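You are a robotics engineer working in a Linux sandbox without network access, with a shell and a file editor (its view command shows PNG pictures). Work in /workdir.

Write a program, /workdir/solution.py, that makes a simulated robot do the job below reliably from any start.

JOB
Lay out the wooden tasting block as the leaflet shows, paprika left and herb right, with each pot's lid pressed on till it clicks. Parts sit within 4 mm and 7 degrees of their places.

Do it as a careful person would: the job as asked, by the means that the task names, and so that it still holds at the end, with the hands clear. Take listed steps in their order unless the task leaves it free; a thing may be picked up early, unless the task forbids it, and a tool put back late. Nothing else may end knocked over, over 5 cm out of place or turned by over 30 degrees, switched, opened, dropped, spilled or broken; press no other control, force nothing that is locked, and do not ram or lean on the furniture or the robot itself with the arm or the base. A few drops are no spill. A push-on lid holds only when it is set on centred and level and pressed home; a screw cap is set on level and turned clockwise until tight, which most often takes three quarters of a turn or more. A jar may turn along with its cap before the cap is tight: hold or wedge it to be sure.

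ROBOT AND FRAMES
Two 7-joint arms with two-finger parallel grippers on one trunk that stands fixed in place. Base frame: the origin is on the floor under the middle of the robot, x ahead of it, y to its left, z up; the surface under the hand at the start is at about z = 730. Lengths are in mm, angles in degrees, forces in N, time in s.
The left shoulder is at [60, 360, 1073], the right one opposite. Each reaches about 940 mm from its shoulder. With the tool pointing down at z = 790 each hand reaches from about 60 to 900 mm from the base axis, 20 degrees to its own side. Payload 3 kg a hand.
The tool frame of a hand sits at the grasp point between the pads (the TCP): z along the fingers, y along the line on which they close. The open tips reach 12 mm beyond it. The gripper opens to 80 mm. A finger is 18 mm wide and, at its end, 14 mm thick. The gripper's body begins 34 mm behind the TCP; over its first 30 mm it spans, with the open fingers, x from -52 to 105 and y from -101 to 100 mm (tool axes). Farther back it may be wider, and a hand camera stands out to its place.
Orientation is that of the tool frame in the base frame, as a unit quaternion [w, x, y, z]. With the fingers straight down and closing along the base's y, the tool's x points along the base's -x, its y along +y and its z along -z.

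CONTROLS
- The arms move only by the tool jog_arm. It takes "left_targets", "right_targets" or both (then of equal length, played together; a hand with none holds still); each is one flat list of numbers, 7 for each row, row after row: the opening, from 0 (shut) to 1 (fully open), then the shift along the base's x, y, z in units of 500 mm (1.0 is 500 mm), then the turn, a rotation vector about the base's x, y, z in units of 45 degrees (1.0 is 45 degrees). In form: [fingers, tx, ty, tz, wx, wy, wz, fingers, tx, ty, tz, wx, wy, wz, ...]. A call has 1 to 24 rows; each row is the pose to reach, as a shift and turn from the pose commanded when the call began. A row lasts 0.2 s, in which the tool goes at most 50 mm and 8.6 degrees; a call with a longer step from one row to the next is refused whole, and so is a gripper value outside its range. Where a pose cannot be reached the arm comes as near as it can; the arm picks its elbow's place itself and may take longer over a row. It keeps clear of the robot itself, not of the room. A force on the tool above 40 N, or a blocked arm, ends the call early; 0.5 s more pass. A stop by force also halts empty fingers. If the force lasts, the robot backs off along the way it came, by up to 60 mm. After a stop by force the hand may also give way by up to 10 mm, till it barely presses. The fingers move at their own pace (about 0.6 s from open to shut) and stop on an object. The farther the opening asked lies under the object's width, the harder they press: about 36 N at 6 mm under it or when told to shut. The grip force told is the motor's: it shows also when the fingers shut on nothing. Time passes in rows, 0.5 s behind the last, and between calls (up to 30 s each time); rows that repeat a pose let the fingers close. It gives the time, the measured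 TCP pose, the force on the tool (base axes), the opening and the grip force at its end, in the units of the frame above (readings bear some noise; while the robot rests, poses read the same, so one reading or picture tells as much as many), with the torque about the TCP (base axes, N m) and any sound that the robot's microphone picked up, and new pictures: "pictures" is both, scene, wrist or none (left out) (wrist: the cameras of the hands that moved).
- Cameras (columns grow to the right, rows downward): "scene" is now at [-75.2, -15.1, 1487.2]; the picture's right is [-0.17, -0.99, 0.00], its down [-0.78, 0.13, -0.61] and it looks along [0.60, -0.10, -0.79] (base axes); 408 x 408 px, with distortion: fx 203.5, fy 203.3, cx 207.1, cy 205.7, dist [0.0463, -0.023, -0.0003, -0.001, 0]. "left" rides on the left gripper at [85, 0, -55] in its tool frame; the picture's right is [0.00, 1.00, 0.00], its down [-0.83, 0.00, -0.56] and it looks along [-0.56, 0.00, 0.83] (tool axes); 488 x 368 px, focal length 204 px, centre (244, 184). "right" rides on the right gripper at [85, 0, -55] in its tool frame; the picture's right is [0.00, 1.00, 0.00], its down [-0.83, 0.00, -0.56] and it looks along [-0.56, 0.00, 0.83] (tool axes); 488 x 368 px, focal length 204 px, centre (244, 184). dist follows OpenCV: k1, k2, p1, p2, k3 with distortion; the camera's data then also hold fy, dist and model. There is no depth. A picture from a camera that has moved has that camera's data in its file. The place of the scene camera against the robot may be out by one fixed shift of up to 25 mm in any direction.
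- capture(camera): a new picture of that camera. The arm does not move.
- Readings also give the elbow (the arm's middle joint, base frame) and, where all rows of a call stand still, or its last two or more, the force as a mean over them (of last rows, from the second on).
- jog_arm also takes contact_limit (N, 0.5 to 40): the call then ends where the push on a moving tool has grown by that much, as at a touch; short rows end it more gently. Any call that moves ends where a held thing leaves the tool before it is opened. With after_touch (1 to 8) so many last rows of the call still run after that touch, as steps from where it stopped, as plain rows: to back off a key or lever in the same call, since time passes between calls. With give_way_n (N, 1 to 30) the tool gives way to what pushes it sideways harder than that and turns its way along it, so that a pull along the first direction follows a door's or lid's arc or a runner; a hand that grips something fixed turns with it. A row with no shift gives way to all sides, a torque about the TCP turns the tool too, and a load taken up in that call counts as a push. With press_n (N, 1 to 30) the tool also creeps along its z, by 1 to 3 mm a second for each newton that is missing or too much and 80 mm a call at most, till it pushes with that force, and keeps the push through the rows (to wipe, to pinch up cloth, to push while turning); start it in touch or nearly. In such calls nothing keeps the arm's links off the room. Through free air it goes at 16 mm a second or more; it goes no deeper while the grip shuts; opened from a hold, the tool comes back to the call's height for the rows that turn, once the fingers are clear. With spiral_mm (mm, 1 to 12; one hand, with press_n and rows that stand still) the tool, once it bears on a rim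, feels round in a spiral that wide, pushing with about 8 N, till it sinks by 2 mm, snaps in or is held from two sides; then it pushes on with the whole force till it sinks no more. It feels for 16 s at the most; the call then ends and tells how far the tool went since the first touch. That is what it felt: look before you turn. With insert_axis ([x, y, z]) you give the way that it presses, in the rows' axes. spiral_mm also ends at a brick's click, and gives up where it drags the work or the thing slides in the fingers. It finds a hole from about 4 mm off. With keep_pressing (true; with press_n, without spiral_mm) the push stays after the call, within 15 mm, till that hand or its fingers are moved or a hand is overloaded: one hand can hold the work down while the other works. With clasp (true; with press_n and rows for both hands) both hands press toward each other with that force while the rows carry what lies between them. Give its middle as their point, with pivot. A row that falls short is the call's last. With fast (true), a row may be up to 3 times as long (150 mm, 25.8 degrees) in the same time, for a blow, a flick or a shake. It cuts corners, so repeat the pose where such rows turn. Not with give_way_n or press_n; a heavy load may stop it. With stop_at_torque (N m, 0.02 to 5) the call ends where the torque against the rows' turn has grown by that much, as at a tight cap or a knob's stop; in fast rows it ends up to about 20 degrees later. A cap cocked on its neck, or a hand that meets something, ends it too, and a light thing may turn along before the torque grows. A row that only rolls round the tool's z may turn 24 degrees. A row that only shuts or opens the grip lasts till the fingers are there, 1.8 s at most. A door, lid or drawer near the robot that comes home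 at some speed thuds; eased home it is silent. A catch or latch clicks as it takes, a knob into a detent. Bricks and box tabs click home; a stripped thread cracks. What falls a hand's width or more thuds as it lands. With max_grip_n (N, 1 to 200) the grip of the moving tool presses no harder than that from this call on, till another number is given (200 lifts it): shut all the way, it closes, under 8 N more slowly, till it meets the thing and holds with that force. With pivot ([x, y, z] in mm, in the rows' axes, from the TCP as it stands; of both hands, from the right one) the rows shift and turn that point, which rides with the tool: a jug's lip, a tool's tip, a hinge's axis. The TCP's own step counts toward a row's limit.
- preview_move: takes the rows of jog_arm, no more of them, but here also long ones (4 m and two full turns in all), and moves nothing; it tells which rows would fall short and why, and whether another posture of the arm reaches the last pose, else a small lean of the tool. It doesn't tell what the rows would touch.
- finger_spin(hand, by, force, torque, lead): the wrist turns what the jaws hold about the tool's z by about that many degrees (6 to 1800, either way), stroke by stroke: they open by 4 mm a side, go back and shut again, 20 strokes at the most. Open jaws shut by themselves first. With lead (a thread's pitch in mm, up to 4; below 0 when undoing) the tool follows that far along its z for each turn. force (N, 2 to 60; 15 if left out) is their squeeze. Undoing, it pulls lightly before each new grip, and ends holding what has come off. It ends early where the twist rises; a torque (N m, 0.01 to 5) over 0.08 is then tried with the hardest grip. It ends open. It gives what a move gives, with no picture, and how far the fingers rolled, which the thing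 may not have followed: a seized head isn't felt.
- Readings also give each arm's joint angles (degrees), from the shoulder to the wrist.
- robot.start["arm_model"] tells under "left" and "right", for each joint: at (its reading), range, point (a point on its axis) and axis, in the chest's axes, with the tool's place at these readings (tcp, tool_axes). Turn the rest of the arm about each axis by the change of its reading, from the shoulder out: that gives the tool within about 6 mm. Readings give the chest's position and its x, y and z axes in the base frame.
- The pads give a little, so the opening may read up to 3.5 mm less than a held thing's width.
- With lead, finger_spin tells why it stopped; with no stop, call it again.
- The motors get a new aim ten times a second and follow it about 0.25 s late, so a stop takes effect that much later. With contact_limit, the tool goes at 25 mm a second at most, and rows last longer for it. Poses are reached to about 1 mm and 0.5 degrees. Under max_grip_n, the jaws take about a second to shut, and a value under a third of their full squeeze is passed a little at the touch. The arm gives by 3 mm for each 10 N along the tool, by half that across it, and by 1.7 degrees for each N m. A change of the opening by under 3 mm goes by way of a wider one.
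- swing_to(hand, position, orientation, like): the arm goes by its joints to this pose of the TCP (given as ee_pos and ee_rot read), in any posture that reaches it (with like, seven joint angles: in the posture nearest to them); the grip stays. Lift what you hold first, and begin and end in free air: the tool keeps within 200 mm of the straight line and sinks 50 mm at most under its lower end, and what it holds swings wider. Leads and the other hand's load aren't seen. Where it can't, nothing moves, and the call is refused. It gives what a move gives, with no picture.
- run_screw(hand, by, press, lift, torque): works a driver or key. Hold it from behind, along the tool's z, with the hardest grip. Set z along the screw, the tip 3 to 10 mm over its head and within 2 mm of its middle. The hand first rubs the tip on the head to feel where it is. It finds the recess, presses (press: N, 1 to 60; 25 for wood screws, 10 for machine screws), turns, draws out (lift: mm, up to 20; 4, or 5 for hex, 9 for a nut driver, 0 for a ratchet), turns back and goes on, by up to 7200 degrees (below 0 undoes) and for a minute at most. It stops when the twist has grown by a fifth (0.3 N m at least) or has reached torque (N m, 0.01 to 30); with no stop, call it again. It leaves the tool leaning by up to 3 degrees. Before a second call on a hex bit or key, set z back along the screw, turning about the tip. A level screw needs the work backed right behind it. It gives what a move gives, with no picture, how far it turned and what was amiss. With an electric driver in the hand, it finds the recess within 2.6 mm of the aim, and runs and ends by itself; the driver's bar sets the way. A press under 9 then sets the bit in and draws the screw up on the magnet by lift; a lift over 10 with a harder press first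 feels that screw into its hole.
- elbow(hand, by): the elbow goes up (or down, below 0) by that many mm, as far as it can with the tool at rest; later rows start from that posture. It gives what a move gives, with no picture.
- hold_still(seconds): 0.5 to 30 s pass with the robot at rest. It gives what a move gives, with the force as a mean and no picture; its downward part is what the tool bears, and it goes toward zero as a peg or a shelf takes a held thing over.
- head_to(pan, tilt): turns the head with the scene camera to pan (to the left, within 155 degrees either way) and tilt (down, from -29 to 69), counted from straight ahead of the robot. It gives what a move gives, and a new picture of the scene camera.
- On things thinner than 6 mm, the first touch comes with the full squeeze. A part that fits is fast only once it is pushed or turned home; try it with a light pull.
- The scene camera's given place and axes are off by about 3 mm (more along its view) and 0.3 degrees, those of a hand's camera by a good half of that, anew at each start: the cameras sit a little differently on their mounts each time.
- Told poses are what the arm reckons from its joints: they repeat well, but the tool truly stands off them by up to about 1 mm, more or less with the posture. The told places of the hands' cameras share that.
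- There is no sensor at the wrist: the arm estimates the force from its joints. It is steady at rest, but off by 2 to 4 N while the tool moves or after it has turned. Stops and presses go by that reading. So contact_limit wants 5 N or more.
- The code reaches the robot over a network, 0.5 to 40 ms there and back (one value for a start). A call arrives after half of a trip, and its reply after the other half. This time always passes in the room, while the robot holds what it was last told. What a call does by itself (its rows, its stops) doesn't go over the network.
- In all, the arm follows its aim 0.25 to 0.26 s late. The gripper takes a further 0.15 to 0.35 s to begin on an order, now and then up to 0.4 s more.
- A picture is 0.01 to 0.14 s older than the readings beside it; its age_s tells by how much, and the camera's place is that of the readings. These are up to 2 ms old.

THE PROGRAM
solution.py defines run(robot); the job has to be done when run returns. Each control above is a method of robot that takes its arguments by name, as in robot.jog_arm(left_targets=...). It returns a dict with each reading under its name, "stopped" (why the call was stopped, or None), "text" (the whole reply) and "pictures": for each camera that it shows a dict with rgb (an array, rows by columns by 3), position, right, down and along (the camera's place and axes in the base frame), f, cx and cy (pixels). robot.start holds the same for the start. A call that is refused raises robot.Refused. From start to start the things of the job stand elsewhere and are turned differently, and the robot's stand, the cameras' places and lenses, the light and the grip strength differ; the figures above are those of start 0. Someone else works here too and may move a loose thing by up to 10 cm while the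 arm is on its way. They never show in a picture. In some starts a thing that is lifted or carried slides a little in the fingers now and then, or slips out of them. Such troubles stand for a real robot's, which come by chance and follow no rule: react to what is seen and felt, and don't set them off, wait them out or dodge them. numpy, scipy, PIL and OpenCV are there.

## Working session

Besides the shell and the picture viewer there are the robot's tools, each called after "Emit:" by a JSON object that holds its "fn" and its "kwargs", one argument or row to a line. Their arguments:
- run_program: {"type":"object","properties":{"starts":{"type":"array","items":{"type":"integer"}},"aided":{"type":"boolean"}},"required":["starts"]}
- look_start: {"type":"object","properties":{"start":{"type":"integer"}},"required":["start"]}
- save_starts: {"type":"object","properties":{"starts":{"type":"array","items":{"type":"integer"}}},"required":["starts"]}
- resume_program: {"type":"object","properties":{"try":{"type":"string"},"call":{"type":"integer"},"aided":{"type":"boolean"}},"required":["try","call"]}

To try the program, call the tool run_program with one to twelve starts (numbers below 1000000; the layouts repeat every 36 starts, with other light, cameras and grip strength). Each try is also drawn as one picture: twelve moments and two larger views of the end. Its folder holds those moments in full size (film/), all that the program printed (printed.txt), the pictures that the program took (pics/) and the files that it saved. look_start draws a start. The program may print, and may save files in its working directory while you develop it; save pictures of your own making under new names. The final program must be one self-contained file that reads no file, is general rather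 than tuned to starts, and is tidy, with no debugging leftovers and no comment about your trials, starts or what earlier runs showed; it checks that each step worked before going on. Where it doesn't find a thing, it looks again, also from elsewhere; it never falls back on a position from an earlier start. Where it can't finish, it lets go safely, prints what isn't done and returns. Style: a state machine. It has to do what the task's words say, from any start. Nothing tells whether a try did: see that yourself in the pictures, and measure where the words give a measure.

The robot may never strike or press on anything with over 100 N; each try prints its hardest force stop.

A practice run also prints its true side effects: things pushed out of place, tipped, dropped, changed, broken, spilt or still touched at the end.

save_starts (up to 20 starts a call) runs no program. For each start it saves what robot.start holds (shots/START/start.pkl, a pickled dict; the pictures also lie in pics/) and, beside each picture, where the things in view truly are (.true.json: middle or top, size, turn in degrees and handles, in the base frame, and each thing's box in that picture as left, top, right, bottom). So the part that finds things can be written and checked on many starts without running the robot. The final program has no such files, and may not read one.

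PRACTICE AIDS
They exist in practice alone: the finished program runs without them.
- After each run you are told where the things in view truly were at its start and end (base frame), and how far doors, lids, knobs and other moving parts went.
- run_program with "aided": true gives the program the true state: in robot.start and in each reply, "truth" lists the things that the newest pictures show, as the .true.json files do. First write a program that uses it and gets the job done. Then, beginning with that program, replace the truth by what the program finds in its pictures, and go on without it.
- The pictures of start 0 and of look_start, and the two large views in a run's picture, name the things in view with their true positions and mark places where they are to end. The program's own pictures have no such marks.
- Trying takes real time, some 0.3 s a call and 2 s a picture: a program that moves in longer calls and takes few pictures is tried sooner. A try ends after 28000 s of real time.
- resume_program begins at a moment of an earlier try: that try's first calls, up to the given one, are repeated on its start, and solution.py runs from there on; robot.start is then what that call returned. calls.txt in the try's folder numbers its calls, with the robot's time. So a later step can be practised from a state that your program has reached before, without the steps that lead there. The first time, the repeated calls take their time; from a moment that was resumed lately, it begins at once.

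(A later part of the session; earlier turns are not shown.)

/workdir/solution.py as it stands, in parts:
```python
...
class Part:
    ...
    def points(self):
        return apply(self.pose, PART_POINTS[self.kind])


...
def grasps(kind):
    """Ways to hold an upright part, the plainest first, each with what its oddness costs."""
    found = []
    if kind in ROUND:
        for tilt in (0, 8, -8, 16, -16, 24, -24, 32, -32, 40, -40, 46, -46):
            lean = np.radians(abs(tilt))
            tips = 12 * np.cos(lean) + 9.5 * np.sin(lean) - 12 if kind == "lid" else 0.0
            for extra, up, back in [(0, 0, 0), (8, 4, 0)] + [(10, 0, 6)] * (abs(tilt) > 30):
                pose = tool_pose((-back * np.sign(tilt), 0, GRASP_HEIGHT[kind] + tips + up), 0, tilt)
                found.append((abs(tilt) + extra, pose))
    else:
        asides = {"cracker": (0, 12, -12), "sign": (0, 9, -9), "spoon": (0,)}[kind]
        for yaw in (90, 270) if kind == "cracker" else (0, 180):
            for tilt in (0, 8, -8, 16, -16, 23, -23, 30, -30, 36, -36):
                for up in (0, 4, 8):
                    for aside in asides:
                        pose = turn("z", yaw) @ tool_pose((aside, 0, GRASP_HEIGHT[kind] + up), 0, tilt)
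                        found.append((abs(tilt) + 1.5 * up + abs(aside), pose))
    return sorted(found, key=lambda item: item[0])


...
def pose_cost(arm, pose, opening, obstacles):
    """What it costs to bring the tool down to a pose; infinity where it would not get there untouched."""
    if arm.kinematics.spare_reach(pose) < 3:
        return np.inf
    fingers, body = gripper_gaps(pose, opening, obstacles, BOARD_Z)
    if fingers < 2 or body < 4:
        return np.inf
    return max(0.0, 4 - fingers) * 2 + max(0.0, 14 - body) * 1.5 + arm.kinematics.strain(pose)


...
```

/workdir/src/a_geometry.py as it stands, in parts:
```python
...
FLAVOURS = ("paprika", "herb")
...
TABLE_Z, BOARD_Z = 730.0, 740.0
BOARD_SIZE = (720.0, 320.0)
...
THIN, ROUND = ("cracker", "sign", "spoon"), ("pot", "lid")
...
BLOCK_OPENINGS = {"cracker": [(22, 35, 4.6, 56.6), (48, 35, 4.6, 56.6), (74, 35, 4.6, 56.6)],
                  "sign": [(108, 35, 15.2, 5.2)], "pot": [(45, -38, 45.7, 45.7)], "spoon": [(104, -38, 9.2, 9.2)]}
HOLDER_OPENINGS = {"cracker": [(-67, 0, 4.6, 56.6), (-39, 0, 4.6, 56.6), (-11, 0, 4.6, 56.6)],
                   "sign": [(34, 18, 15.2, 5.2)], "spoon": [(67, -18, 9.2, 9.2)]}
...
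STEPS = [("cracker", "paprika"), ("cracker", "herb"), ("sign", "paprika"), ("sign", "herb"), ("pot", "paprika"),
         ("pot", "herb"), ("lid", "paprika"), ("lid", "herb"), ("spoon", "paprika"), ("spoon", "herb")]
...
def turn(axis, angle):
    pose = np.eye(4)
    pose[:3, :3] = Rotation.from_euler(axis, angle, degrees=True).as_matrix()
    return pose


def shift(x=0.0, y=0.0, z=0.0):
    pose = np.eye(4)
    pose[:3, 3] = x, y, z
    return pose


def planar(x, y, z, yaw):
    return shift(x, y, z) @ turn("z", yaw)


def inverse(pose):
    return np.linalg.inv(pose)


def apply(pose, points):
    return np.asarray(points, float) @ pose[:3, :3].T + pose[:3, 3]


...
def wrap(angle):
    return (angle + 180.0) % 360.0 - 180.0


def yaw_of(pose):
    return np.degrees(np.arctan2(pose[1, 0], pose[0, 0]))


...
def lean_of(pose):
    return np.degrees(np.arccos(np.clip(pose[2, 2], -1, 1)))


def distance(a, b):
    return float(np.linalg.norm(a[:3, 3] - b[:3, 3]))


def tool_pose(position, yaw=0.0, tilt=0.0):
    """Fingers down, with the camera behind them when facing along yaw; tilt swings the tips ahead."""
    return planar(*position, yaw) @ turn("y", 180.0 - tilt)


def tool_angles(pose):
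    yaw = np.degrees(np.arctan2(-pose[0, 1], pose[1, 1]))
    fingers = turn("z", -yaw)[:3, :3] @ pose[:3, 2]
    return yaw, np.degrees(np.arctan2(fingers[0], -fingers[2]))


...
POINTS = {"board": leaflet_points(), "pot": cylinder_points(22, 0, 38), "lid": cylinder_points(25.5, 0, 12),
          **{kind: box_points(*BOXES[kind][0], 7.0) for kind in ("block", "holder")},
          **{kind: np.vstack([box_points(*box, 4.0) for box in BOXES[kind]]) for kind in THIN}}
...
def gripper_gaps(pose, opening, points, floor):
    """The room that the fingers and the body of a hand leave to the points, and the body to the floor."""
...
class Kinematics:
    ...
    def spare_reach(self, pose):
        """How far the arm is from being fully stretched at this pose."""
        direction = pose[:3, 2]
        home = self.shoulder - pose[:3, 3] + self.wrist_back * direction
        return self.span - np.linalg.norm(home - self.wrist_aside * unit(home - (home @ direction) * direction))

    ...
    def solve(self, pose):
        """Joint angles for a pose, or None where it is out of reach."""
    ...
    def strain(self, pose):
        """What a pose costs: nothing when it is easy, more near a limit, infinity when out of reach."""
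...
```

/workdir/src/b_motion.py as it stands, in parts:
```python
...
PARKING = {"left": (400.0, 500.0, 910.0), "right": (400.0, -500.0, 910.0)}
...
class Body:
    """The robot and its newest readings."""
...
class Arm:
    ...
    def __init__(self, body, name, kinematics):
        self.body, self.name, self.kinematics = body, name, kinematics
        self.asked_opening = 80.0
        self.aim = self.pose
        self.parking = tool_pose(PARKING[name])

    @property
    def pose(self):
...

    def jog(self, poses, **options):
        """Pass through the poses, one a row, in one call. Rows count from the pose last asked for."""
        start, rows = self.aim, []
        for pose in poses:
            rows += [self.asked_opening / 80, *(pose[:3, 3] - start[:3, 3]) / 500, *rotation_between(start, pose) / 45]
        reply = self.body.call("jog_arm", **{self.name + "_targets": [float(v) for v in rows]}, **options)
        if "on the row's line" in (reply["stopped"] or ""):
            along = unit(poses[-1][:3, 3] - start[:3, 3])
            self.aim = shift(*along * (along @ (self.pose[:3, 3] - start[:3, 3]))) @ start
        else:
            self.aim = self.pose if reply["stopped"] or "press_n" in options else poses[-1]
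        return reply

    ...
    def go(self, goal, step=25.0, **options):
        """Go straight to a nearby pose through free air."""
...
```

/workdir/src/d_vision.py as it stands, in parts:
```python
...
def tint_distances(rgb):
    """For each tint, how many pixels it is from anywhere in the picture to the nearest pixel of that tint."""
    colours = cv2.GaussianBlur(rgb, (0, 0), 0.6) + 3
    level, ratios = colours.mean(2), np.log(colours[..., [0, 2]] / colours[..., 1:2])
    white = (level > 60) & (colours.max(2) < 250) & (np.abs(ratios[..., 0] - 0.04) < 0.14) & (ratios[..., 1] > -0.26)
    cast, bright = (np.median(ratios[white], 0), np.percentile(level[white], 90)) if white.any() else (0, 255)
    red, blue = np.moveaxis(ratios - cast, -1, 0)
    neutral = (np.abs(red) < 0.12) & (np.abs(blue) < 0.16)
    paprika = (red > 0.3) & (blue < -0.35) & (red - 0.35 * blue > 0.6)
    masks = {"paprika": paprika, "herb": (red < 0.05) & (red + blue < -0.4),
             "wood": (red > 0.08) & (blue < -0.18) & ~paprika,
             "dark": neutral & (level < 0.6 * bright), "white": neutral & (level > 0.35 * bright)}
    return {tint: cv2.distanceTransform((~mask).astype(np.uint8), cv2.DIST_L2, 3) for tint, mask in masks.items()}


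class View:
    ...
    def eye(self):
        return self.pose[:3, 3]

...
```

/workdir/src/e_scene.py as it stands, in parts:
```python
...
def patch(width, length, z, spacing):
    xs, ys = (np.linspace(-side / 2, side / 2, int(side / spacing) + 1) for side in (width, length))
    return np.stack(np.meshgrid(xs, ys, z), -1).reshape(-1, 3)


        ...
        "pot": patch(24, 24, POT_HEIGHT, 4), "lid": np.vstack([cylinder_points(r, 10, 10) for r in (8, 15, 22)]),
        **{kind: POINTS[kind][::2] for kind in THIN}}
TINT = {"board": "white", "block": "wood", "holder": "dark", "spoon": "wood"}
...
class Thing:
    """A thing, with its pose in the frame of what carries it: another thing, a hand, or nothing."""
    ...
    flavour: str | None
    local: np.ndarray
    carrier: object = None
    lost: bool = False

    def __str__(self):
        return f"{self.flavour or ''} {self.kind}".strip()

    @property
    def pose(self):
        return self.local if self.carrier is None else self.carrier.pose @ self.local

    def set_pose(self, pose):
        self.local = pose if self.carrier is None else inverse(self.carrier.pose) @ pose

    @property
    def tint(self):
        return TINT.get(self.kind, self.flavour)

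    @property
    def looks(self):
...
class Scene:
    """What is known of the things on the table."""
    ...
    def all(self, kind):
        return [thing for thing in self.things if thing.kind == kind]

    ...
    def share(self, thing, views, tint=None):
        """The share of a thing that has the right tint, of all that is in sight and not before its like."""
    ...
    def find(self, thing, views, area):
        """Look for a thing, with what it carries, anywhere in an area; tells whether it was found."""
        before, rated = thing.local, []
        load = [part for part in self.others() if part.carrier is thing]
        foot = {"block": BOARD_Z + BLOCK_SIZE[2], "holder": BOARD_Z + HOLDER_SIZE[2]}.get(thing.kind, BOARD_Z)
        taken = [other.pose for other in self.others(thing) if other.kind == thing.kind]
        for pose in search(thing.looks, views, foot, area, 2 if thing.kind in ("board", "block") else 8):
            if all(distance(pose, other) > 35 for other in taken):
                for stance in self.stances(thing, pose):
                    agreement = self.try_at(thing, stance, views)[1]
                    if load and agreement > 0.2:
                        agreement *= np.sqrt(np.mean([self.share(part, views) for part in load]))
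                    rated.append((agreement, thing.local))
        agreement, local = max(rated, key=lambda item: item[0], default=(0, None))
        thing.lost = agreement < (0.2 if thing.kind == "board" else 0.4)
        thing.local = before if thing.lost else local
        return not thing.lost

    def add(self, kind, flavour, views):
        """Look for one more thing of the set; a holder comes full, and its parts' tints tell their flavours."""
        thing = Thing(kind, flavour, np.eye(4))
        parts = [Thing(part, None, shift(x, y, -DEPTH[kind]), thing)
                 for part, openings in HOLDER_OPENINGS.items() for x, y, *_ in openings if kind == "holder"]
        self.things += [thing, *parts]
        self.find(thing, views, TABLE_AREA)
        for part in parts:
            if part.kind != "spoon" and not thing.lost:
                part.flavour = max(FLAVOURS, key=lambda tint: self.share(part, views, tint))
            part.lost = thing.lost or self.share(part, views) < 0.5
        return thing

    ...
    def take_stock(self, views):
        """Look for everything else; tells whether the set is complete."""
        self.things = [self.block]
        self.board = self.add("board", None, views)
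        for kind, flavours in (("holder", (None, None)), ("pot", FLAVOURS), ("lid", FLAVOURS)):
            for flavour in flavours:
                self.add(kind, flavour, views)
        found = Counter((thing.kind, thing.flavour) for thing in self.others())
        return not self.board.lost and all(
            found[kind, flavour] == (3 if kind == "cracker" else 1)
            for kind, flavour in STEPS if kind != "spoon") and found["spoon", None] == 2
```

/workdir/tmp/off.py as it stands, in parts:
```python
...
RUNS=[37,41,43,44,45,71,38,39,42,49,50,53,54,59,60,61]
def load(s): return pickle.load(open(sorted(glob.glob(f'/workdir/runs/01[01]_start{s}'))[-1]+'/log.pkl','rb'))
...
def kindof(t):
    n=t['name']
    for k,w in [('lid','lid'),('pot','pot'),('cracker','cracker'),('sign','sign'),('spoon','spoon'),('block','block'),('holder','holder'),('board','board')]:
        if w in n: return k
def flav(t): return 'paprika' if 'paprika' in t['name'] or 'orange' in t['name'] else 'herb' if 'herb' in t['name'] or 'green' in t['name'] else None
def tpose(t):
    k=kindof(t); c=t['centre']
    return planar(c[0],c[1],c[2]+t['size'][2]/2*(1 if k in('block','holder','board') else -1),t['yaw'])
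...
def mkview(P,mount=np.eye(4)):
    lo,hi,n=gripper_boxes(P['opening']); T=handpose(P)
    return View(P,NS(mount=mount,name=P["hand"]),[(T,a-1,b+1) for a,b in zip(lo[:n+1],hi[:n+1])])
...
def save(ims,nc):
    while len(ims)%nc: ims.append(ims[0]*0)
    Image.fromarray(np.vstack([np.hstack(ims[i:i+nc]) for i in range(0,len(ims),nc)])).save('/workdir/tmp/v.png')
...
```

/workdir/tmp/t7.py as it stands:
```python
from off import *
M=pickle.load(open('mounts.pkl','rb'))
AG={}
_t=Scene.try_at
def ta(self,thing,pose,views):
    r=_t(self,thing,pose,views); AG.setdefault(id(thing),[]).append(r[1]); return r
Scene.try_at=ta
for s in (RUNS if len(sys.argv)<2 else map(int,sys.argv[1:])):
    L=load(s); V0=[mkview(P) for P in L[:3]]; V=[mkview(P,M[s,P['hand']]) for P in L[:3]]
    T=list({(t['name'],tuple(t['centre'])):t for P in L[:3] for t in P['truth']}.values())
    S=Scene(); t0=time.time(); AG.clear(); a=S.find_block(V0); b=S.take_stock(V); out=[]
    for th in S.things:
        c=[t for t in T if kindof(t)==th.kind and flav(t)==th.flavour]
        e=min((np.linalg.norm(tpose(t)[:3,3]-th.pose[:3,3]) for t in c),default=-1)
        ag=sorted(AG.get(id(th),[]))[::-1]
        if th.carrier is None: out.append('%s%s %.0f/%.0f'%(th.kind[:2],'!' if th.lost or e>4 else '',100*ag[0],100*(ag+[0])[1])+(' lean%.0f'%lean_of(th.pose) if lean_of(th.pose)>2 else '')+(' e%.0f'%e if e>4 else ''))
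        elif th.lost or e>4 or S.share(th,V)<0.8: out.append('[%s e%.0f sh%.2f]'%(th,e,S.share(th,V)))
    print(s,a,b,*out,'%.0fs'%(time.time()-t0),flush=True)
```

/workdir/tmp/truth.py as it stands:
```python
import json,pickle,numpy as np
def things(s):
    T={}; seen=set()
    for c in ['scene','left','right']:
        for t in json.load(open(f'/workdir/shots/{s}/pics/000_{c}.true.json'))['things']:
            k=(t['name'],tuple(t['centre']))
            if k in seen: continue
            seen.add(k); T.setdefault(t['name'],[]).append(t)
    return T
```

View /workdir/tmp/v.png

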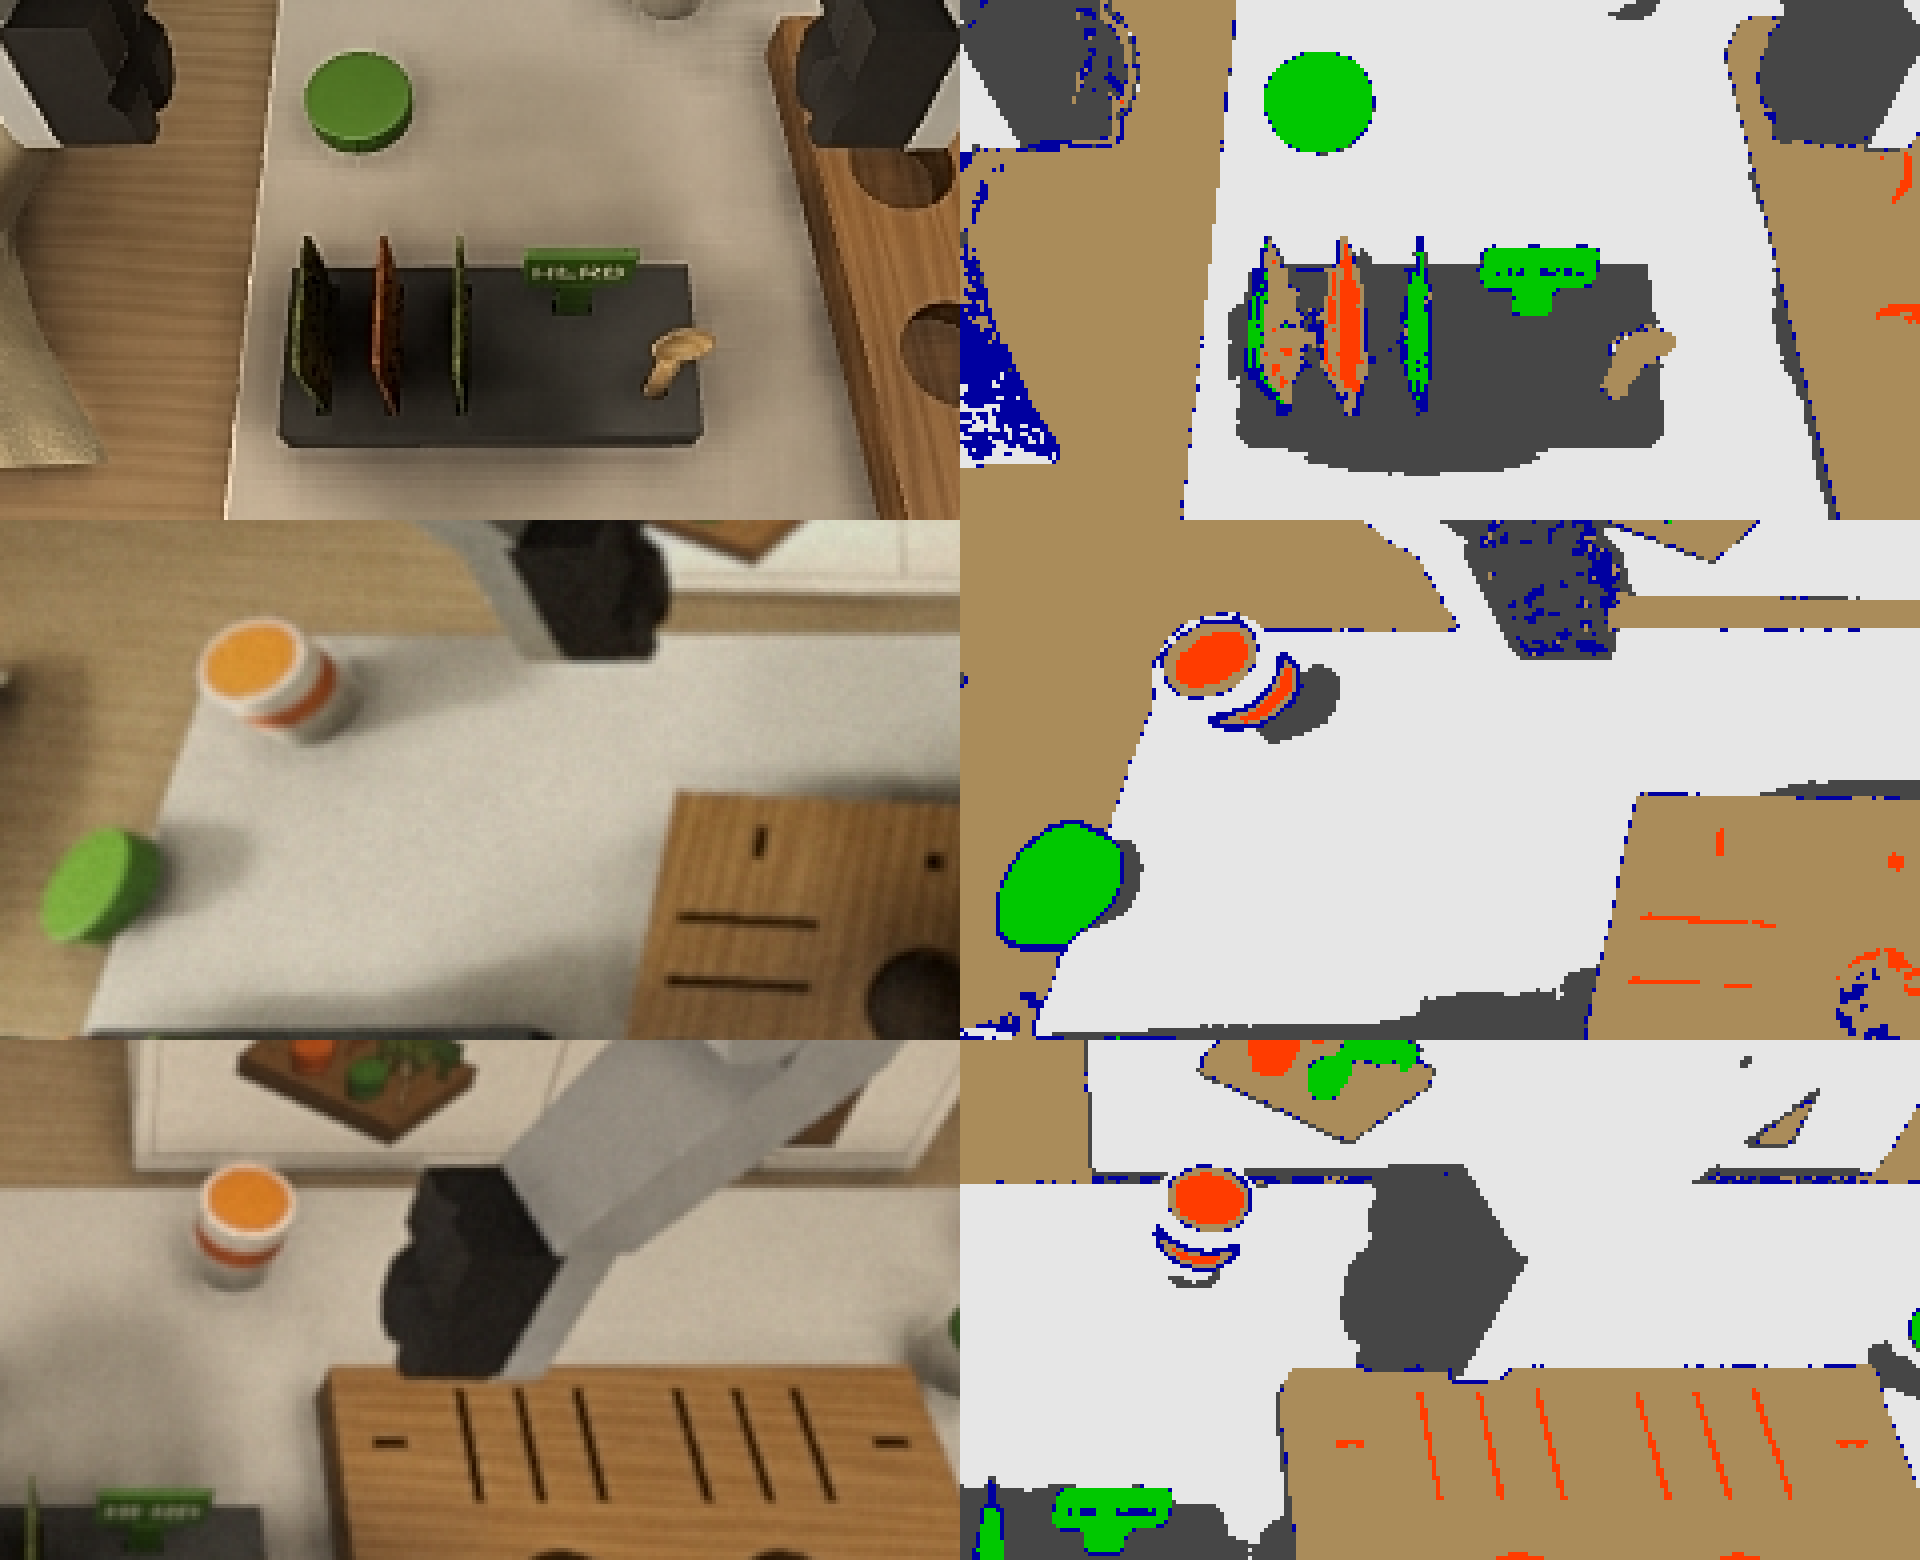

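```bash
cd /workdir && python3 - <<'E'
s=open('src/d_vision.py').read()
s=s.replace("cv2.GaussianBlur(rgb, (0, 0), 0.6) + 3","cv2.GaussianBlur(rgb, (0, 0), 0.6) + 10")
s=s.replace("(red - 0.35 * blue > 0.6)","(red - 0.35 * blue > 0.55)").replace("(red + blue < -0.4)","(red + blue < -0.3)").replace("(blue < -0.18)","(blue < -0.15)")
open('src/d_vision.py','w').write(s)
s=open('src/e_scene.py').read()
s=s.replace('''        **{kind: POINTS[kind][::2] for kind in THIN}}''','''        "cracker": np.vstack([patch(0, 48, 66, 2), *(patch(0, 52, z, 52) for z in range(36, 64, 4))]),
        "sign": POINTS["sign"][::2], "spoon": POINTS["spoon"][::2]}''')
s=s.replace('''("pot", FLAVOURS), ("lid", FLAVOURS))''','''("lid", FLAVOURS), ("pot", FLAVOURS))''')
s=s.replace("if other.kind == thing.kind]","if other.kind in (thing.kind, *ROUND) and other.carrier is None]")
s=s.replace('''thing.lost = agreement < (0.2 if thing.kind == "board" else 0.4)''','''thing.lost = agreement < {"board": 0.2, "lid": 0.55}.get(thing.kind, 0.4)''')
open('src/e_scene.py','w').write(s)
E
cd tmp; python3 t7.py; cat > t9.py <<'E'
from off import *
# presence / absence / wrong-flavour shares of parts in logged views
M=pickle.load(open('mounts.pkl','rb')); R={}
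for s in RUNS:
    for P in load(s):
        if 'hand' not in P or P['tag'].split()[0] not in('prepick','over','after'): continue
        v=mkview(P,M[s,P['hand']]); S=Scene()
        S.things=[Thing(kindof(t),flav(t),tpose(t)) for t in P['truth'] if kindof(t) and t['tilt']<10]
        blk=S.all('block'); w=P['tag'].split()
        for th in list(S.things):
            if th.kind in THIN+ROUND and th.pose[2,3]<780 and np.linalg.norm(th.pose[:2,3]-P['ee'][:2])<110:
                inb=bool(blk) and (np.abs(apply(inverse(blk[0].pose),th.pose[:3,3])[:2])<[130,75]).all()
                sh=S.share(th,[v])
                if sh>0: 
                    R.setdefault((th.kind,th.flavour,inb,'there'),[]).append(sh)
                    if th.flavour: R.setdefault((th.kind,th.flavour,inb,'wrong'),[]).append(S.share(th,[v],'herb' if th.flavour=='paprika' else 'paprika'))
        if blk:
            for kind in THIN+('pot',):
                for o in BLOCK_OPENINGS[kind]:
                    for sg,fl in((-1,'paprika'),(1,'herb')):
                        T=blk[0].pose@shift(sg*o[0],o[1],-18)
                        if all(np.linalg.norm(t.pose[:2,3]-T[:2,3])>8 for t in S.things) and np.linalg.norm(T[:2,3]-P['ee'][:2])<110:
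                            R.setdefault((kind,fl if kind!='spoon' else None,True,'absent'),[]).append(S.share(Thing(kind,fl,T),[v]))
for k in sorted(R,key=str): print(*k,len(R[k]),np.percentile(R[k],[0,2,10,50] if k[3]=='there' else [50,90,98,100]))
E
python3 t9.py
```

```text
37 True True bl 72/36 bo 77/50 ho 91/82 [spoon e1 sh0.75] ho 82/47 [paprika cracker e1 sh0.63] [paprika cracker e1 sh0.53] li 100/10 li 96/11 po 98/2 po 88/0 12s
41 True True bl 77/40 bo 85/52 ho 60/54 [herb cracker e1 sh0.79] ho 54/36 [paprika cracker e2 sh0.55] [herb cracker e1 sh0.79] [paprika cracker e2 sh0.58] li 90/27 lean4 li 80/10 po 78/4 po 83/0 11s
43 True True bl 73/40 bo 74/56 ho 97/86 [spoon e1 sh0.79] ho 86/59 [spoon e1 sh0.79] li 80/44 li 81/37 po 62/8 po 68/0 11s
44 True True bl 72/43 bo 68/53 ho 79/58 [paprika cracker e1 sh0.69] [paprika cracker e1 sh0.78] ho 58/46 [paprika cracker e1 sh0.79] [spoon e2 sh0.80] li 100/7 li! 61/8 e4 po 74/12 po 87/0 10s
45 True True bl 82/46 bo 71/46 ho 92/52 ho 51/31 li 93/17 lean21 li 89/22 po 78/8 po 72/0 11s
71 True True bl 74/43 bo 89/53 ho 100/100 ho 100/60 [paprika sign e0 sh0.77] li 89/0 li 85/21 po 80/4 po 80/0 12s
38 True False bl 72/37 bo 64/44 ho 94/64 [paprika cracker e1 sh0.77] ho 64/60 [herb cracker e2 sh0.77] [spoon e2 sh0.76] li! 97/6 lean5 e5 li 73/7 po! 39/10 e1137 po 64/0 12s
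39 True True bl 91/45 bo 85/53 ho 99/99 [spoon e1 sh0.78] ho 99/67 [paprika cracker e1 sh0.71] li 100/0 li 100/20 po 95/13 po 90/0 11s
42 True True bl! 55/33 e4 bo 71/52 ho 67/60 ho 60/36 [paprika cracker e3 sh0.52] li 97/20 li 97/23 lean3 po 92/7 po 88/0 11s
49 True True bl 67/36 bo 74/48 ho 96/90 ho 90/69 [spoon e1 sh0.69] li 100/17 li 86/7 po 78/4 po 83/0 11s
50 True True bl 97/47 bo 77/45 ho 90/77 ho 77/48 [herb cracker e0 sh0.80] li 93/27 li 100/27 po 87/11 po 96/0 10s
53 True True bl 96/49 bo 75/52 ho 92/87 ho 87/49 li 98/29 li 95/22 po 89/8 po 89/0 10s
54 True True bl 72/37 bo 81/52 ho 100/70 ho 70/56 li 98/21 li 100/26 po 75/7 po 87/0 12s
59 True True bl 76/42 bo 84/60 ho 99/93 [paprika cracker e2 sh0.71] ho 93/64 [paprika cracker e1 sh0.68] li 100/23 li 83/12 po 80/6 po 91/0 13s
60 True True bl! 61/35 e4 bo 77/59 ho 71/67 ho 67/55 [paprika cracker e1 sh0.79] li 100/7 li 100/6 lean3 po 78/10 po 93/0 13s
61 True True bl 80/38 bo 80/53 ho 92/85 ho 85/68 li 85/0 li 93/5 lean19 po 71/3 po 77/12 11s
cracker herb True absent 297 [0.   0.   0.59 1.  ]
cracker herb False there 128 [0.49 0.62 0.85 1.  ]
cracker herb False wrong 128 [0.   0.   0.01 0.34]
cracker herb True there 418 [0.3  0.63 0.89 1.  ]
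cracker herb True wrong 418 [0.   0.   0.03 0.28]
cracker paprika True absent 107 [0.   0.04 0.12 0.35]
cracker paprika False there 67 [0.32 0.46 0.49 0.82]
cracker paprika False wrong 67 [0.   0.   0.03 0.18]
cracker paprika True there 587 [0.1  0.51 0.87 1.  ]
cracker paprika True wrong 587 [0.   0.   0.   0.05]
lid herb False there 27 [1. 1. 1. 1.]
lid herb False wrong 27 [0. 0. 0. 0.]
lid herb True there 38 [1. 1. 1. 1.]
lid herb True wrong 38 [0. 0. 0. 0.]
lid paprika False there 23 [1. 1. 1. 1.]
lid paprika False wrong 23 [0. 0. 0. 0.]
lid paprika True there 59 [0.96 0.96 1.   1.  ]
lid paprika True wrong 59 [0. 0. 0. 0.]
pot herb True absent 188 [0.   0.   0.   0.02]
pot herb False there 22 [1. 1. 1. 1.]
pot herb False wrong 22 [0. 0. 0. 0.]
pot herb True there 55 [1. 1. 1. 1.]
pot herb True wrong 55 [0. 0. 0. 0.]
pot paprika True absent 164 [0.08 0.33 0.8  1.  ]
pot paprika False there 20 [1. 1. 1. 1.]
pot paprika False wrong 20 [0. 0. 0. 0.]
pot paprika True there 59 [0.06 0.7  1.   1.  ]
pot paprika True wrong 59 [0. 0. 0. 0.]
sign herb True absent 104 [0. 0. 0. 0.]
sign herb False there 65 [0.95 0.95 0.98 1.  ]
sign herb False wrong 65 [0. 0. 0. 0.]
sign herb True there 95 [0.84 0.86 0.93 1.  ]
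sign herb True wrong 95 [0. 0. 0. 0.]
sign paprika True absent 96 [0.   0.09 0.11 0.46]
sign paprika False there 64 [0.96 0.96 0.97 1.  ]
sign paprika False wrong 64 [0. 0. 0. 0.]
sign paprika True there 100 [0.72 0.77 0.92 1.  ]
sign paprika True wrong 100 [0.   0.   0.   0.03]
spoon None True absent 346 [0.84 1.   1.   1.  ]
spoon None False there 149 [0.6  0.67 0.84 0.95]
spoon None True there 31 [0.77 0.79 0.85 0.93]
```

```bash
cd /workdir && python3 - <<'E'
s=open('src/e_scene.py').read()
s=s.replace('{"board": 0.2, "lid": 0.55}','{"board": 0.2, "lid": 0.55, "pot": 0.3}').replace("self.share(part, views) < 0.5","self.share(part, views) < 0.25")
open('src/e_scene.py','w').write(s)
E
cat > src/c_plan.py <<'E'
from e_scene import *

# Per kind: the height of the grasp point over the foot, and the openings to take hold, when held and to let go.
GRASP_HEIGHT = {"cracker": 59.0, "sign": 56.0, "spoon": 60.0, "pot": 33.0, "lid": 13.5}
OPEN_TO_TAKE = {"cracker": 13.0, "sign": 16.0, "spoon": 22.0, "pot": 58.0, "lid": 64.0}
OPEN_HOLDING = {"cracker": (1.0, 5.0), "sign": (1.5, 6.0), "spoon": (3.0, 10.0), "pot": (40.0, 46.0), "lid": (47.0, 53.0)}
OPEN_TO_LEAVE = {"cracker": 10.0, "sign": 12.0, "spoon": 17.0, "pot": 52.0, "lid": 58.0}


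@dataclass(eq=False)
class Place:
    """Where a part is to stand, in the frame of the thing that takes it (the board, to set it down a while)."""
    kind: str
    flavour: str | None
    carrier: Thing
    local: np.ndarray
    tries: int = 0

    @property
    def pose(self):
        return self.carrier.pose @ self.local


@dataclass
class Transfer:
    """One hand takes a part to a place, with the tool at grasp in the part's frame, and spins it on the way."""
    cost: float
    arm: object = None
    part: Thing = None
    place: Place = None
    grasp: np.ndarray = None
    spin: float = 0.0

    @property
    def take(self):
        return self.part.pose @ self.grasp

    @property
    def put(self):
        return self.place.pose @ turn("z", self.spin) @ self.grasp


def grasps(kind):
    """Ways to hold an upright part, the plainest first, each with what its oddness costs."""
    found = []
    if kind in ROUND:
        for tilt in (0, 8, -8, 16, -16, 24, -24, 32, -32, 40, -40, 46, -46):
            lean = np.radians(abs(tilt))
            tips = 12 * np.cos(lean) + 9.5 * np.sin(lean) - 12 if kind == "lid" else 0.0
            for extra, up, back in [(0, 0, 0), (8, 4, 0)] + [(10, 0, 6)] * (abs(tilt) > 30):
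                pose = tool_pose((-back * np.sign(tilt), 0, GRASP_HEIGHT[kind] + tips + up), 0, tilt)
                found.append((abs(tilt) + extra, pose))
    else:
        asides = {"cracker": (0, 12, -12), "sign": (0, 9, -9), "spoon": (0,)}[kind]
        for yaw in (90, 270) if kind == "cracker" else (0, 180):
            for tilt in (0, 8, -8, 16, -16, 23, -23, 30, -30, 36, -36):
                for up in (0, 4, 8):
                    for aside in asides:
                        pose = turn("z", yaw) @ tool_pose((aside, 0, GRASP_HEIGHT[kind] + up), 0, tilt)
                        found.append((abs(tilt) + 1.5 * up + abs(aside), pose))
    return sorted(found, key=lambda item: item[0])


GRASPS = {kind: grasps(kind) for kind in THIN + ROUND}
ANY_SPIN = [(0.0, spin) for spin in range(0, 360, 15)]


def pose_cost(arm, pose, opening, obstacles):
    """What it costs to bring the tool down to a pose; infinity where it would not get there untouched."""
    if arm.kinematics.spare_reach(pose) < 3:
        return np.inf
    fingers, body = gripper_gaps(pose, opening, obstacles, BOARD_Z)
    if fingers < 2 or body < 4:
        return np.inf
    return max(0.0, 4 - fingers) * 2 + max(0.0, 14 - body) * 1.5 + arm.kinematics.strain(pose)


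def best_spin(arm, grasp, pose, spins, opening, obstacles):
    """The cheapest of some spins that make no difference to a part at a pose, and its cost."""
    ahead = np.degrees(np.arctan2(*(pose[:2, 3] - arm.kinematics.shoulder[:2])[::-1]))
    best = np.inf, None
    options = [(extra + 0.02 * abs(wrap(tool_angles(pose @ turn("z", spin) @ grasp)[0] - ahead)), spin)
               for extra, spin in spins]
    for extra, spin in sorted(options):
        if extra < best[0]:
            cost = extra + pose_cost(arm, pose @ turn("z", spin) @ grasp, opening, obstacles)
            if cost < best[0]:
                best = cost, spin
    return best


def near(points, pose):
    return points[np.linalg.norm(points[:, :2] - pose[:2, 3], axis=1) < 200]


def spins_to_take(part):
    """A round part may be taken from any side, but a leaning one only by its two level sides."""
    if part.kind in THIN:
        return [(0.0, 0)]
    downhill = np.degrees(np.arctan2(part.pose[2, 1], part.pose[2, 0]))
    return ANY_SPIN if lean_of(part.pose) < 8 else [(0.0, downhill), (0.0, downhill + 180)]


def spins_to_leave(kind):
    return ANY_SPIN if kind in ROUND else [(0.0, 0)] + [(40.0, 180)] * (kind == "cracker")


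def plan_direct(arms, part, place, obstacles, limit=np.inf):
    """The cheapest way to take a part to a place in one go; one without an arm if none is under the limit."""
    at_start, at_goal = near(obstacles, part.pose), near(obstacles, place.pose)
    best = Transfer(limit)
    for oddness, grasp in GRASPS[part.kind]:
        for arm in arms:
            cost = oddness + 3 * arm.parked
            if cost < best.cost:
                taking, first = best_spin(arm, grasp, part.pose, spins_to_take(part), OPEN_TO_TAKE[part.kind], at_start)
                if cost + taking < best.cost:
                    leaving, last = best_spin(arm, grasp, place.pose, spins_to_leave(part.kind),
                                              OPEN_TO_LEAVE[part.kind], at_goal)
                    if cost + taking + leaving < best.cost:
                        best = Transfer(cost + taking + leaving, arm, part, place, turn("z", first) @ grasp, last - first)
    return best


def resting_places(scene, arms, part):
    """Free spots on the board for a round part, first those that both hands reach best."""
    obstacles = scene.obstacles(part)
    spots = [shift(x, y) for x, y, _ in patch(BOARD_SIZE[0] - 80, BOARD_SIZE[1] - 70, 0, 35)]
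    places = [Place(part.kind, part.flavour, scene.board, spot) for spot in spots]
    places = [place for place in places if np.linalg.norm(obstacles[:, :2] - place.pose[:2, 3], axis=1).min() > 42]
    return sorted(places, key=lambda place: -min(arm.kinematics.spare_reach(tool_pose(place.pose[:3, 3])) for arm in arms))


def plan(scene, arms, part, place):
    """The next transfer that brings a part to its place: straight there, or to a rest where it is easier to take."""
    obstacles = scene.obstacles(part)
    level = lean_of(part.pose) < 8 or part.kind in THIN
    best = plan_direct(arms, part, place, obstacles) if level else Transfer(np.inf)
    if part.kind in ROUND and best.cost > 45:
        for rest in resting_places(scene, arms, part)[:16]:
            onward = plan_direct(arms, Thing(part.kind, part.flavour, rest.pose), place, obstacles, best.cost - 25)
            if onward.arm:
                first = plan_direct(arms, part, rest, obstacles, 2 * (best.cost - 25 - onward.cost))
                if first.arm:
                    best = replace(first, cost=first.cost / 2 + 25 + onward.cost)
    return best
E
python3 - <<'E'
s=open('/workdir/src/b_motion.py').read()
s=s.replace('''        self.parking = tool_pose(PARKING[name])
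''','''        self.parking = tool_pose(PARKING[name])
        self.mount = np.eye(4)
''').replace('''    def jog(self, poses''','''    @property
    def parked(self):
        return distance(self.pose, self.parking) < 10

    def jog(self, poses''')
open('/workdir/src/b_motion.py','w').write(s)
E
cat > tmp/p2.py <<'E'
import sys,time; sys.path[:0]=['/workdir/src','/workdir/tmp']
from b_motion import *
from c_plan import *
from truth import *
import pickle
class R: pass
def scene_of(s):
    T=things(s); S=Scene()
    B=T['tasting block'][0]; S.block=Thing('block',None,planar(*B['centre'][:2],764,B['yaw']))
    H=[planar(*T[n][0]['centre'][:2],760,T[n][0]['yaw'])@shift(-34,-18) for n in('herb sign','paprika sign')]
    S.board=Thing('board',None,planar(*(H[0][:2,3]+H[1][:2,3])/2,740,yaw_of(H[0]))@shift(0,75)); S.things=[S.block,S.board]
    for Hh,fl,sg in zip(H,(['herb','paprika','herb'],['paprika','herb','paprika']),('herb','paprika')):
        h=Thing('holder',None,Hh); S.things.append(h)
        for o,f in zip(HOLDER_OPENINGS['cracker'],fl): S.things.append(Thing('cracker',f,shift(o[0],o[1],-16),h))
        S.things+=[Thing('sign',sg,shift(34,18,-16),h),Thing('spoon',None,shift(67,-18,-16),h)]
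    for k,f,n in [('pot','paprika','paprika dip pot'),('pot','herb','herb dip pot'),('lid','paprika','orange pot lid'),('lid','herb','green pot lid')]:
        t=T[n][0]; P=planar(*t['centre'][:2],740,0)
        if t['tilt']>5: P=shift(*t['centre'])@turn('x',t['tilt']*(-1 if t['centre'][1]>-100 else 1))@shift(z=-6)
        S.things.append(Thing(k,f,P))
    return S
if __name__=='__main__':
  for s in (range(36) if len(sys.argv)<2 else map(int,sys.argv[1:])):
    t0=time.time(); r=R(); r.start=pickle.load(open(f'/workdir/shots/{s}/start.pkl','rb')); body=Body(r); arms=list(body.arms.values())
    S=scene_of(s); out=[]; done=[]; pots={}
    for kind,fl in STEPS:
        sgn=-1 if fl=='paprika' else 1
        places=[Place(kind,fl,S.block,shift(sgn*o[0],o[1],-18)) for o in BLOCK_OPENINGS[kind]] if kind!='lid' else [Place(kind,fl,pots[fl],shift(z=31))]
        for place in places:
            for n in range(3):
                c=[p for p in S.all(kind) if p.flavour in(fl,None) and p not in done]
                t=min((plan(S,arms,p,place) for p in c),key=lambda t:t.cost)
                if not t.arm: out.append(f'{kind[:2]}{fl[0]}:NONE'); t=Transfer(0,None,c[0],place)
                elif t.cost>25: out.append(f'{kind[:2]}{fl[0]}:{t.arm.name[0].upper()}{lean_of(t.take@turn("y",180)):.0f}({t.cost:.0f})'+('' if t.place is place else '>%s'%t.place.pose[:2,3].round()))
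                t.part.carrier=None; t.part.local=t.place.pose
                if t.place is place: break
            done.append(t.part)
            if kind=='pot': pots[fl]=t.part
    print(s,*out,'%.0fs'%(time.time()-t0),flush=True)
E
python3 tmp/p2.py
```

```text
0 pop:R16(26) 2s
1 pop:L24(41) 3s
2 crh:R23(40) pop:L24(44) 4s
3 1s
4 2s
5 pop:L16(32) lih:L24(45)>[ 599. -232.] 13s
6 1s
7 1s
8 2s
9 lip:R24(26)>[ 565. -214.] 5s
10 crh:L8(27) sih:L16(33) pop:NONE poh:R24(37) lip:R24(31) lih:NONE 33s
11 crh:L16(33) sih:L30(69) pop:L46(82) poh:R32(43) lip:R24(28) 17s
12 crp:L16(34) crh:R23(43) crh:R36(74) sip:R16(46) sih:R16(53) pop:L46(112)>[818.  68.] pop:L8(29) poh:R24(39) lip:R24(34) 14s
13 crp:R8(25) crp:R8(25) crh:R16(29) 3s
14 crp:R8(38) pop:L40(67) 13s
15 crh:R23(41) lih:L24(35) 3s
16 pop:R24(39) lih:L8(36)>[763. -38.] 5s
17 pop:R24(37) lih:L16(43) 3s
18 2s
19 lih:L24(25) 3s
20 crp:L30(69) lip:R40(67) 8s
21 2s
22 lih:L8(36)>[ 625. -103.] 5s
23 1s
24 1s
25 lih:L18(27)>[659. 161.] 4s
26 crh:R16(29) pop:L46(90)>[809.  63.] poh:R16(32) lip:R24(29) lih:L24(61)>[812. 134.] lih:L24(27) 18s
27 2s
28 2s
29 lih:L19(29)>[ 625. -103.] 3s
30 crp:R16(34) pop:L32(59) lih:L24(33) 11s
31 crp:R8(27) 2s
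32 2s
33 pop:R24(41) lip:R24(26) lih:L8(36)>[ 661. -103.] 5s
34 crh:R23(40) pop:L46(81)>[768.  32.] lih:L8(27) 27s
35 1s
```

```bash
cd /workdir && cat > tmp/p3.py <<'E'
from p2 import *
s=10; r=R(); r.start=pickle.load(open(f'/workdir/shots/{s}/start.pkl','rb')); body=Body(r); arms=list(body.arms.values()); S=scene_of(s)
print(S.board.pose[:3,3],yaw_of(S.board.pose),[h.pose[:2,3] for h in S.all('holder')])
L,Rr=arms
pot=S.all('pot')[0]; lid=S.all('lid')[1]
for part in(pot,lid):
  ob=near(S.obstacles(part),part.pose)
  for odd,g in GRASPS[part.kind]:
    best=None
    for sp in range(0,360,5):
        P=part.pose@turn('z',sp)@g
        sr=L.kinematics.spare_reach(P)
        if best is None or sr>best[0]: best=(sr,sp,P)
    sr,sp,P=best
    if sr>-10: print(part,'tilt %.0f'%tool_angles(g)[1],g[:3,3].round(1),'spare %.0f'%sr,sp,np.round(gripper_gaps(P,58,ob,740),1),L.kinematics.strain(P),np.round(L.kinematics.solve(P)) if L.kinematics.solve(P) is not None else None)
print([p.pose[:2,3].round() for p in resting_places(S,arms,pot)[:16]])
E
cd tmp; python3 p3.py; python3 - <<'E'
import sys; sys.path[:0]=['/workdir/tmp']
from PIL import Image
Image.open('/workdir/shots/10/pics/000_scene.png').resize((1000,1000),Image.BICUBIC).save('/workdir/tmp/v.png')
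E
```

```text
[ 800. -110.  740.] -89.99999999999999 [array([725., 140.]), array([ 725., -360.])]
paprika pot tilt 32 [ 0.  0. 33.] spare -8 340 [44.1 12.2] inf None
paprika pot tilt -32 [ 0.  0. 33.] spare -8 160 [44.1 28. ] inf None
paprika pot tilt 32 [ 0.  0. 37.] spare -7 340 [45.9 14.3] inf None
paprika pot tilt -32 [ 0.  0. 37.] spare -7 160 [45.9 31.9] inf None
paprika pot tilt 40 [ 0.  0. 33.] spare 1 340 [41.1 -1.2] inf None
paprika pot tilt -40 [ 0.  0. 33.] spare 1 160 [41.1 19.9] inf None
paprika pot tilt 32 [-6.  0. 33.] spare -2 340 [39.7  7.2] inf None
paprika pot tilt -32 [ 6.  0. 33.] spare -2 160 [39.7 27.8] inf None
paprika pot tilt 46 [ 0.  0. 33.] spare 4 340 [ 38.1 -12.7] inf [ 30.  90. -21.  34.  39.  13. -16.]
paprika pot tilt -46 [ 0.  0. 33.] spare 4 160 [38.1  6.3] inf [  30.   90.  -21.   34.   39.   13. -196.]
paprika pot tilt 40 [ 0.  0. 37.] spare 2 340 [43.3  2.8] inf [ 28.  89. -21.  32.  32.  21. -10.]
paprika pot tilt -40 [ 0.  0. 37.] spare 2 160 [43.3 22.5] inf [  28.   89.  -21.   32.   32.   21. -190.]
paprika pot tilt 40 [-6.  0. 33.] spare 7 340 [37.1 -1.2] 22.02232459905654 [ 30.  86. -21.  39.  36.  18. -15.]
paprika pot tilt -40 [ 6.  0. 33.] spare 7 160 [37.1 15.3] 22.02232459905654 [  30.   86.  -21.   39.   36.   18. -195.]
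paprika pot tilt 46 [ 0.  0. 37.] spare 5 340 [40.7 -8.7] inf [ 30.  89. -21.  36.  40.  12. -18.]
paprika pot tilt -46 [ 0.  0. 37.] spare 5 160 [40.7  9.2] inf [  30.   89.  -21.   36.   40.   12. -198.]
paprika pot tilt 46 [-6.  0. 33.] spare 9 340 [ 34.3 -12.7] 21.62242745523361 [ 32.  87. -21.  41.  45.  10. -23.]
paprika pot tilt -46 [ 6.  0. 33.] spare 9 160 [34.3  2.1] inf [  32.   87.  -21.   41.   45.   10. -203.]
herb lid tilt 0 [ 0.   0.  13.5] spare -5 0 [76.2 -9. ] inf None
herb lid tilt 0 [ 0.   0.  17.5] spare -5 0 [76.9 -7.5] inf None
herb lid tilt 8 [ 0.   0.  14.7] spare 20 350 [64.5  7.4] 3.991318977938994 [ 22.  73. -23.  53.  28.  50. -10.]
herb lid tilt -8 [ 0.   0.  14.7] spare 20 170 [64.5 33.9] 7.54189902564072 [  22.   73.  -23.   53.   28.   50. -190.]
herb lid tilt 8 [ 0.   0.  18.7] spare 21 350 [65.3  7.4] 3.607977684150416 [ 23.  73. -23.  53.  28.  50. -10.]
herb lid tilt -8 [ 0.   0.  18.7] spare 21 170 [65.3 34.5] 7.199720217966677 [  23.   73.  -23.   53.   28.   50. -190.]
herb lid tilt 16 [ 0.   0.  15.7] spare 42 350 [61.9  7.4] 0.0 [ 26.  69. -23.  65.  33.  36. -15.]
herb lid tilt -16 [ 0.   0.  15.7] spare 42 170 [61.9 24.1] 6.784152456503011 [  26.   69.  -23.   65.   33.   36. -195.]
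herb lid tilt 16 [ 0.   0.  19.7] spare 43 350 [62.9  7.4] 0.0 [ 26.  69. -23.  65.  33.  36. -15.]
herb lid tilt -16 [ 0.   0.  19.7] spare 43 170 [62.9 25.1] 6.801492765899002 [  26.   69.  -23.   65.   33.   36. -195.]
herb lid tilt 24 [ 0.   0.  16.3] spare 60 350 [57.9 -4.2] 0.0 [ 28.  68. -23.  71.  43.  24. -23.]
herb lid tilt -24 [ 0.   0.  16.3] spare 60 170 [57.9 13.6] inf [  28.   68.  -23.   71.   43.   24. -203.]
herb lid tilt 24 [ 0.   0.  20.3] spare 61 350 [59.5 -0.6] 0.0 [ 28.  67. -23.  72.  42.  24. -23.]
herb lid tilt -24 [ 0.   0.  20.3] spare 61 170 [59.5 15. ] inf [  28.   67.  -23.   72.   42.   24. -203.]
herb lid tilt 32 [ 0.   0.  16.7] spare 72 350 [53.6 -8.2] 0.0 [ 30.  68. -23.  74.  58.  14. -36.]
herb lid tilt -32 [ 0.   0.  16.7] spare 72 170 [53.6  3.5] inf [  30.   68.  -23.   74.   58.   14. -216.]
herb lid tilt 32 [ 0.   0.  20.7] spare 73 350 [55.1 -7.3] 0.0 [ 30.  68. -23.  74.  58.  15. -36.]
herb lid tilt -32 [ 0.   0.  20.7] spare 73 170 [55.1  7.5] inf [  30.   68.  -23.   74.   58.   15. -216.]
herb lid tilt 40 [ 0.   0.  16.8] spare 79 350 [ 49.7 -17.4] 0.0 [ 31.  70. -22.  71.  82.   8. -58.]
herb lid tilt -40 [ 0.   0.  16.8] spare 79 170 [ 49.7 -10.1] inf [ 31.  70. -22.  71.  82.   8. 122.]
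herb lid tilt 32 [-6.   0.  16.7] spare 78 350 [48.1 -7.5] 0.0 [ 31.  67. -23.  75.  60.  14. -38.]
herb lid tilt -32 [ 6.   0.  16.7] spare 78 170 [48.1  3.5] inf [  31.   67.  -23.   75.   60.   14. -218.]
herb lid tilt 46 [ 0.   0.  16.7] spare 80 355 [ 51.5 -29.1] 0.0 [ 32.  73. -22.  66.  99.   1. -70.]
herb lid tilt -46 [ 0.   0.  16.7] spare 80 175 [ 51.5 -19.6] inf [ 32.  73. -22.  66.  99.   1. 110.]
herb lid tilt 40 [ 0.   0.  20.8] spare 80 350 [ 51.  -13.4] 0.0 [ 32.  70. -23.  72.  81.   8. -58.]
herb lid tilt -40 [ 0.   0.  20.8] spare 80 170 [51.  -7.1] inf [ 32.  70. -23.  72.  81.   8. 122.]
herb lid tilt 40 [-6.   0.  16.8] spare 85 350 [ 44.  -17.4] 0.0 [ 32.  69. -23.  72.  85.   8. -61.]
herb lid tilt -40 [ 6.   0.  16.8] spare 85 170 [44.  -9.8] inf [ 32.  69. -23.  72.  85.   8. 119.]
herb lid tilt 46 [ 0.   0.  20.7] spare 82 345 [ 44.3 -25.1] 0.0 [ 31.  70. -23.  69. 108.  10. -88.]
herb lid tilt -46 [ 0.   0.  20.7] spare 82 165 [ 44.3 -16.5] 0.0 [ 31.  70. -23.  69. 108.  10.  92.]
herb lid tilt 46 [-6.   0.  16.7] spare 86 350 [ 41.4 -29.1] 0.0 [ 32.  71. -23.  68. 109.   5. -85.]
herb lid tilt -46 [ 6.   0.  16.7] spare 86 170 [ 41.4 -20. ] 0.8341583163105725 [ 32.  71. -23.  68. 109.   5.  95.]
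[array([ 711., -217.]), array([818.,  68.]), array([854.,  32.]), array([818., 103.]), array([ 746., -217.]), array([854.,  68.]), array([889.,  -3.]), array([818., 139.]), array([889.,  32.]), array([854., 103.]), array([889., -39.]), array([ 782., -217.]), array([ 818., -181.]), array([889.,  68.]), array([889., -74.]), array([854., 139.])]
```

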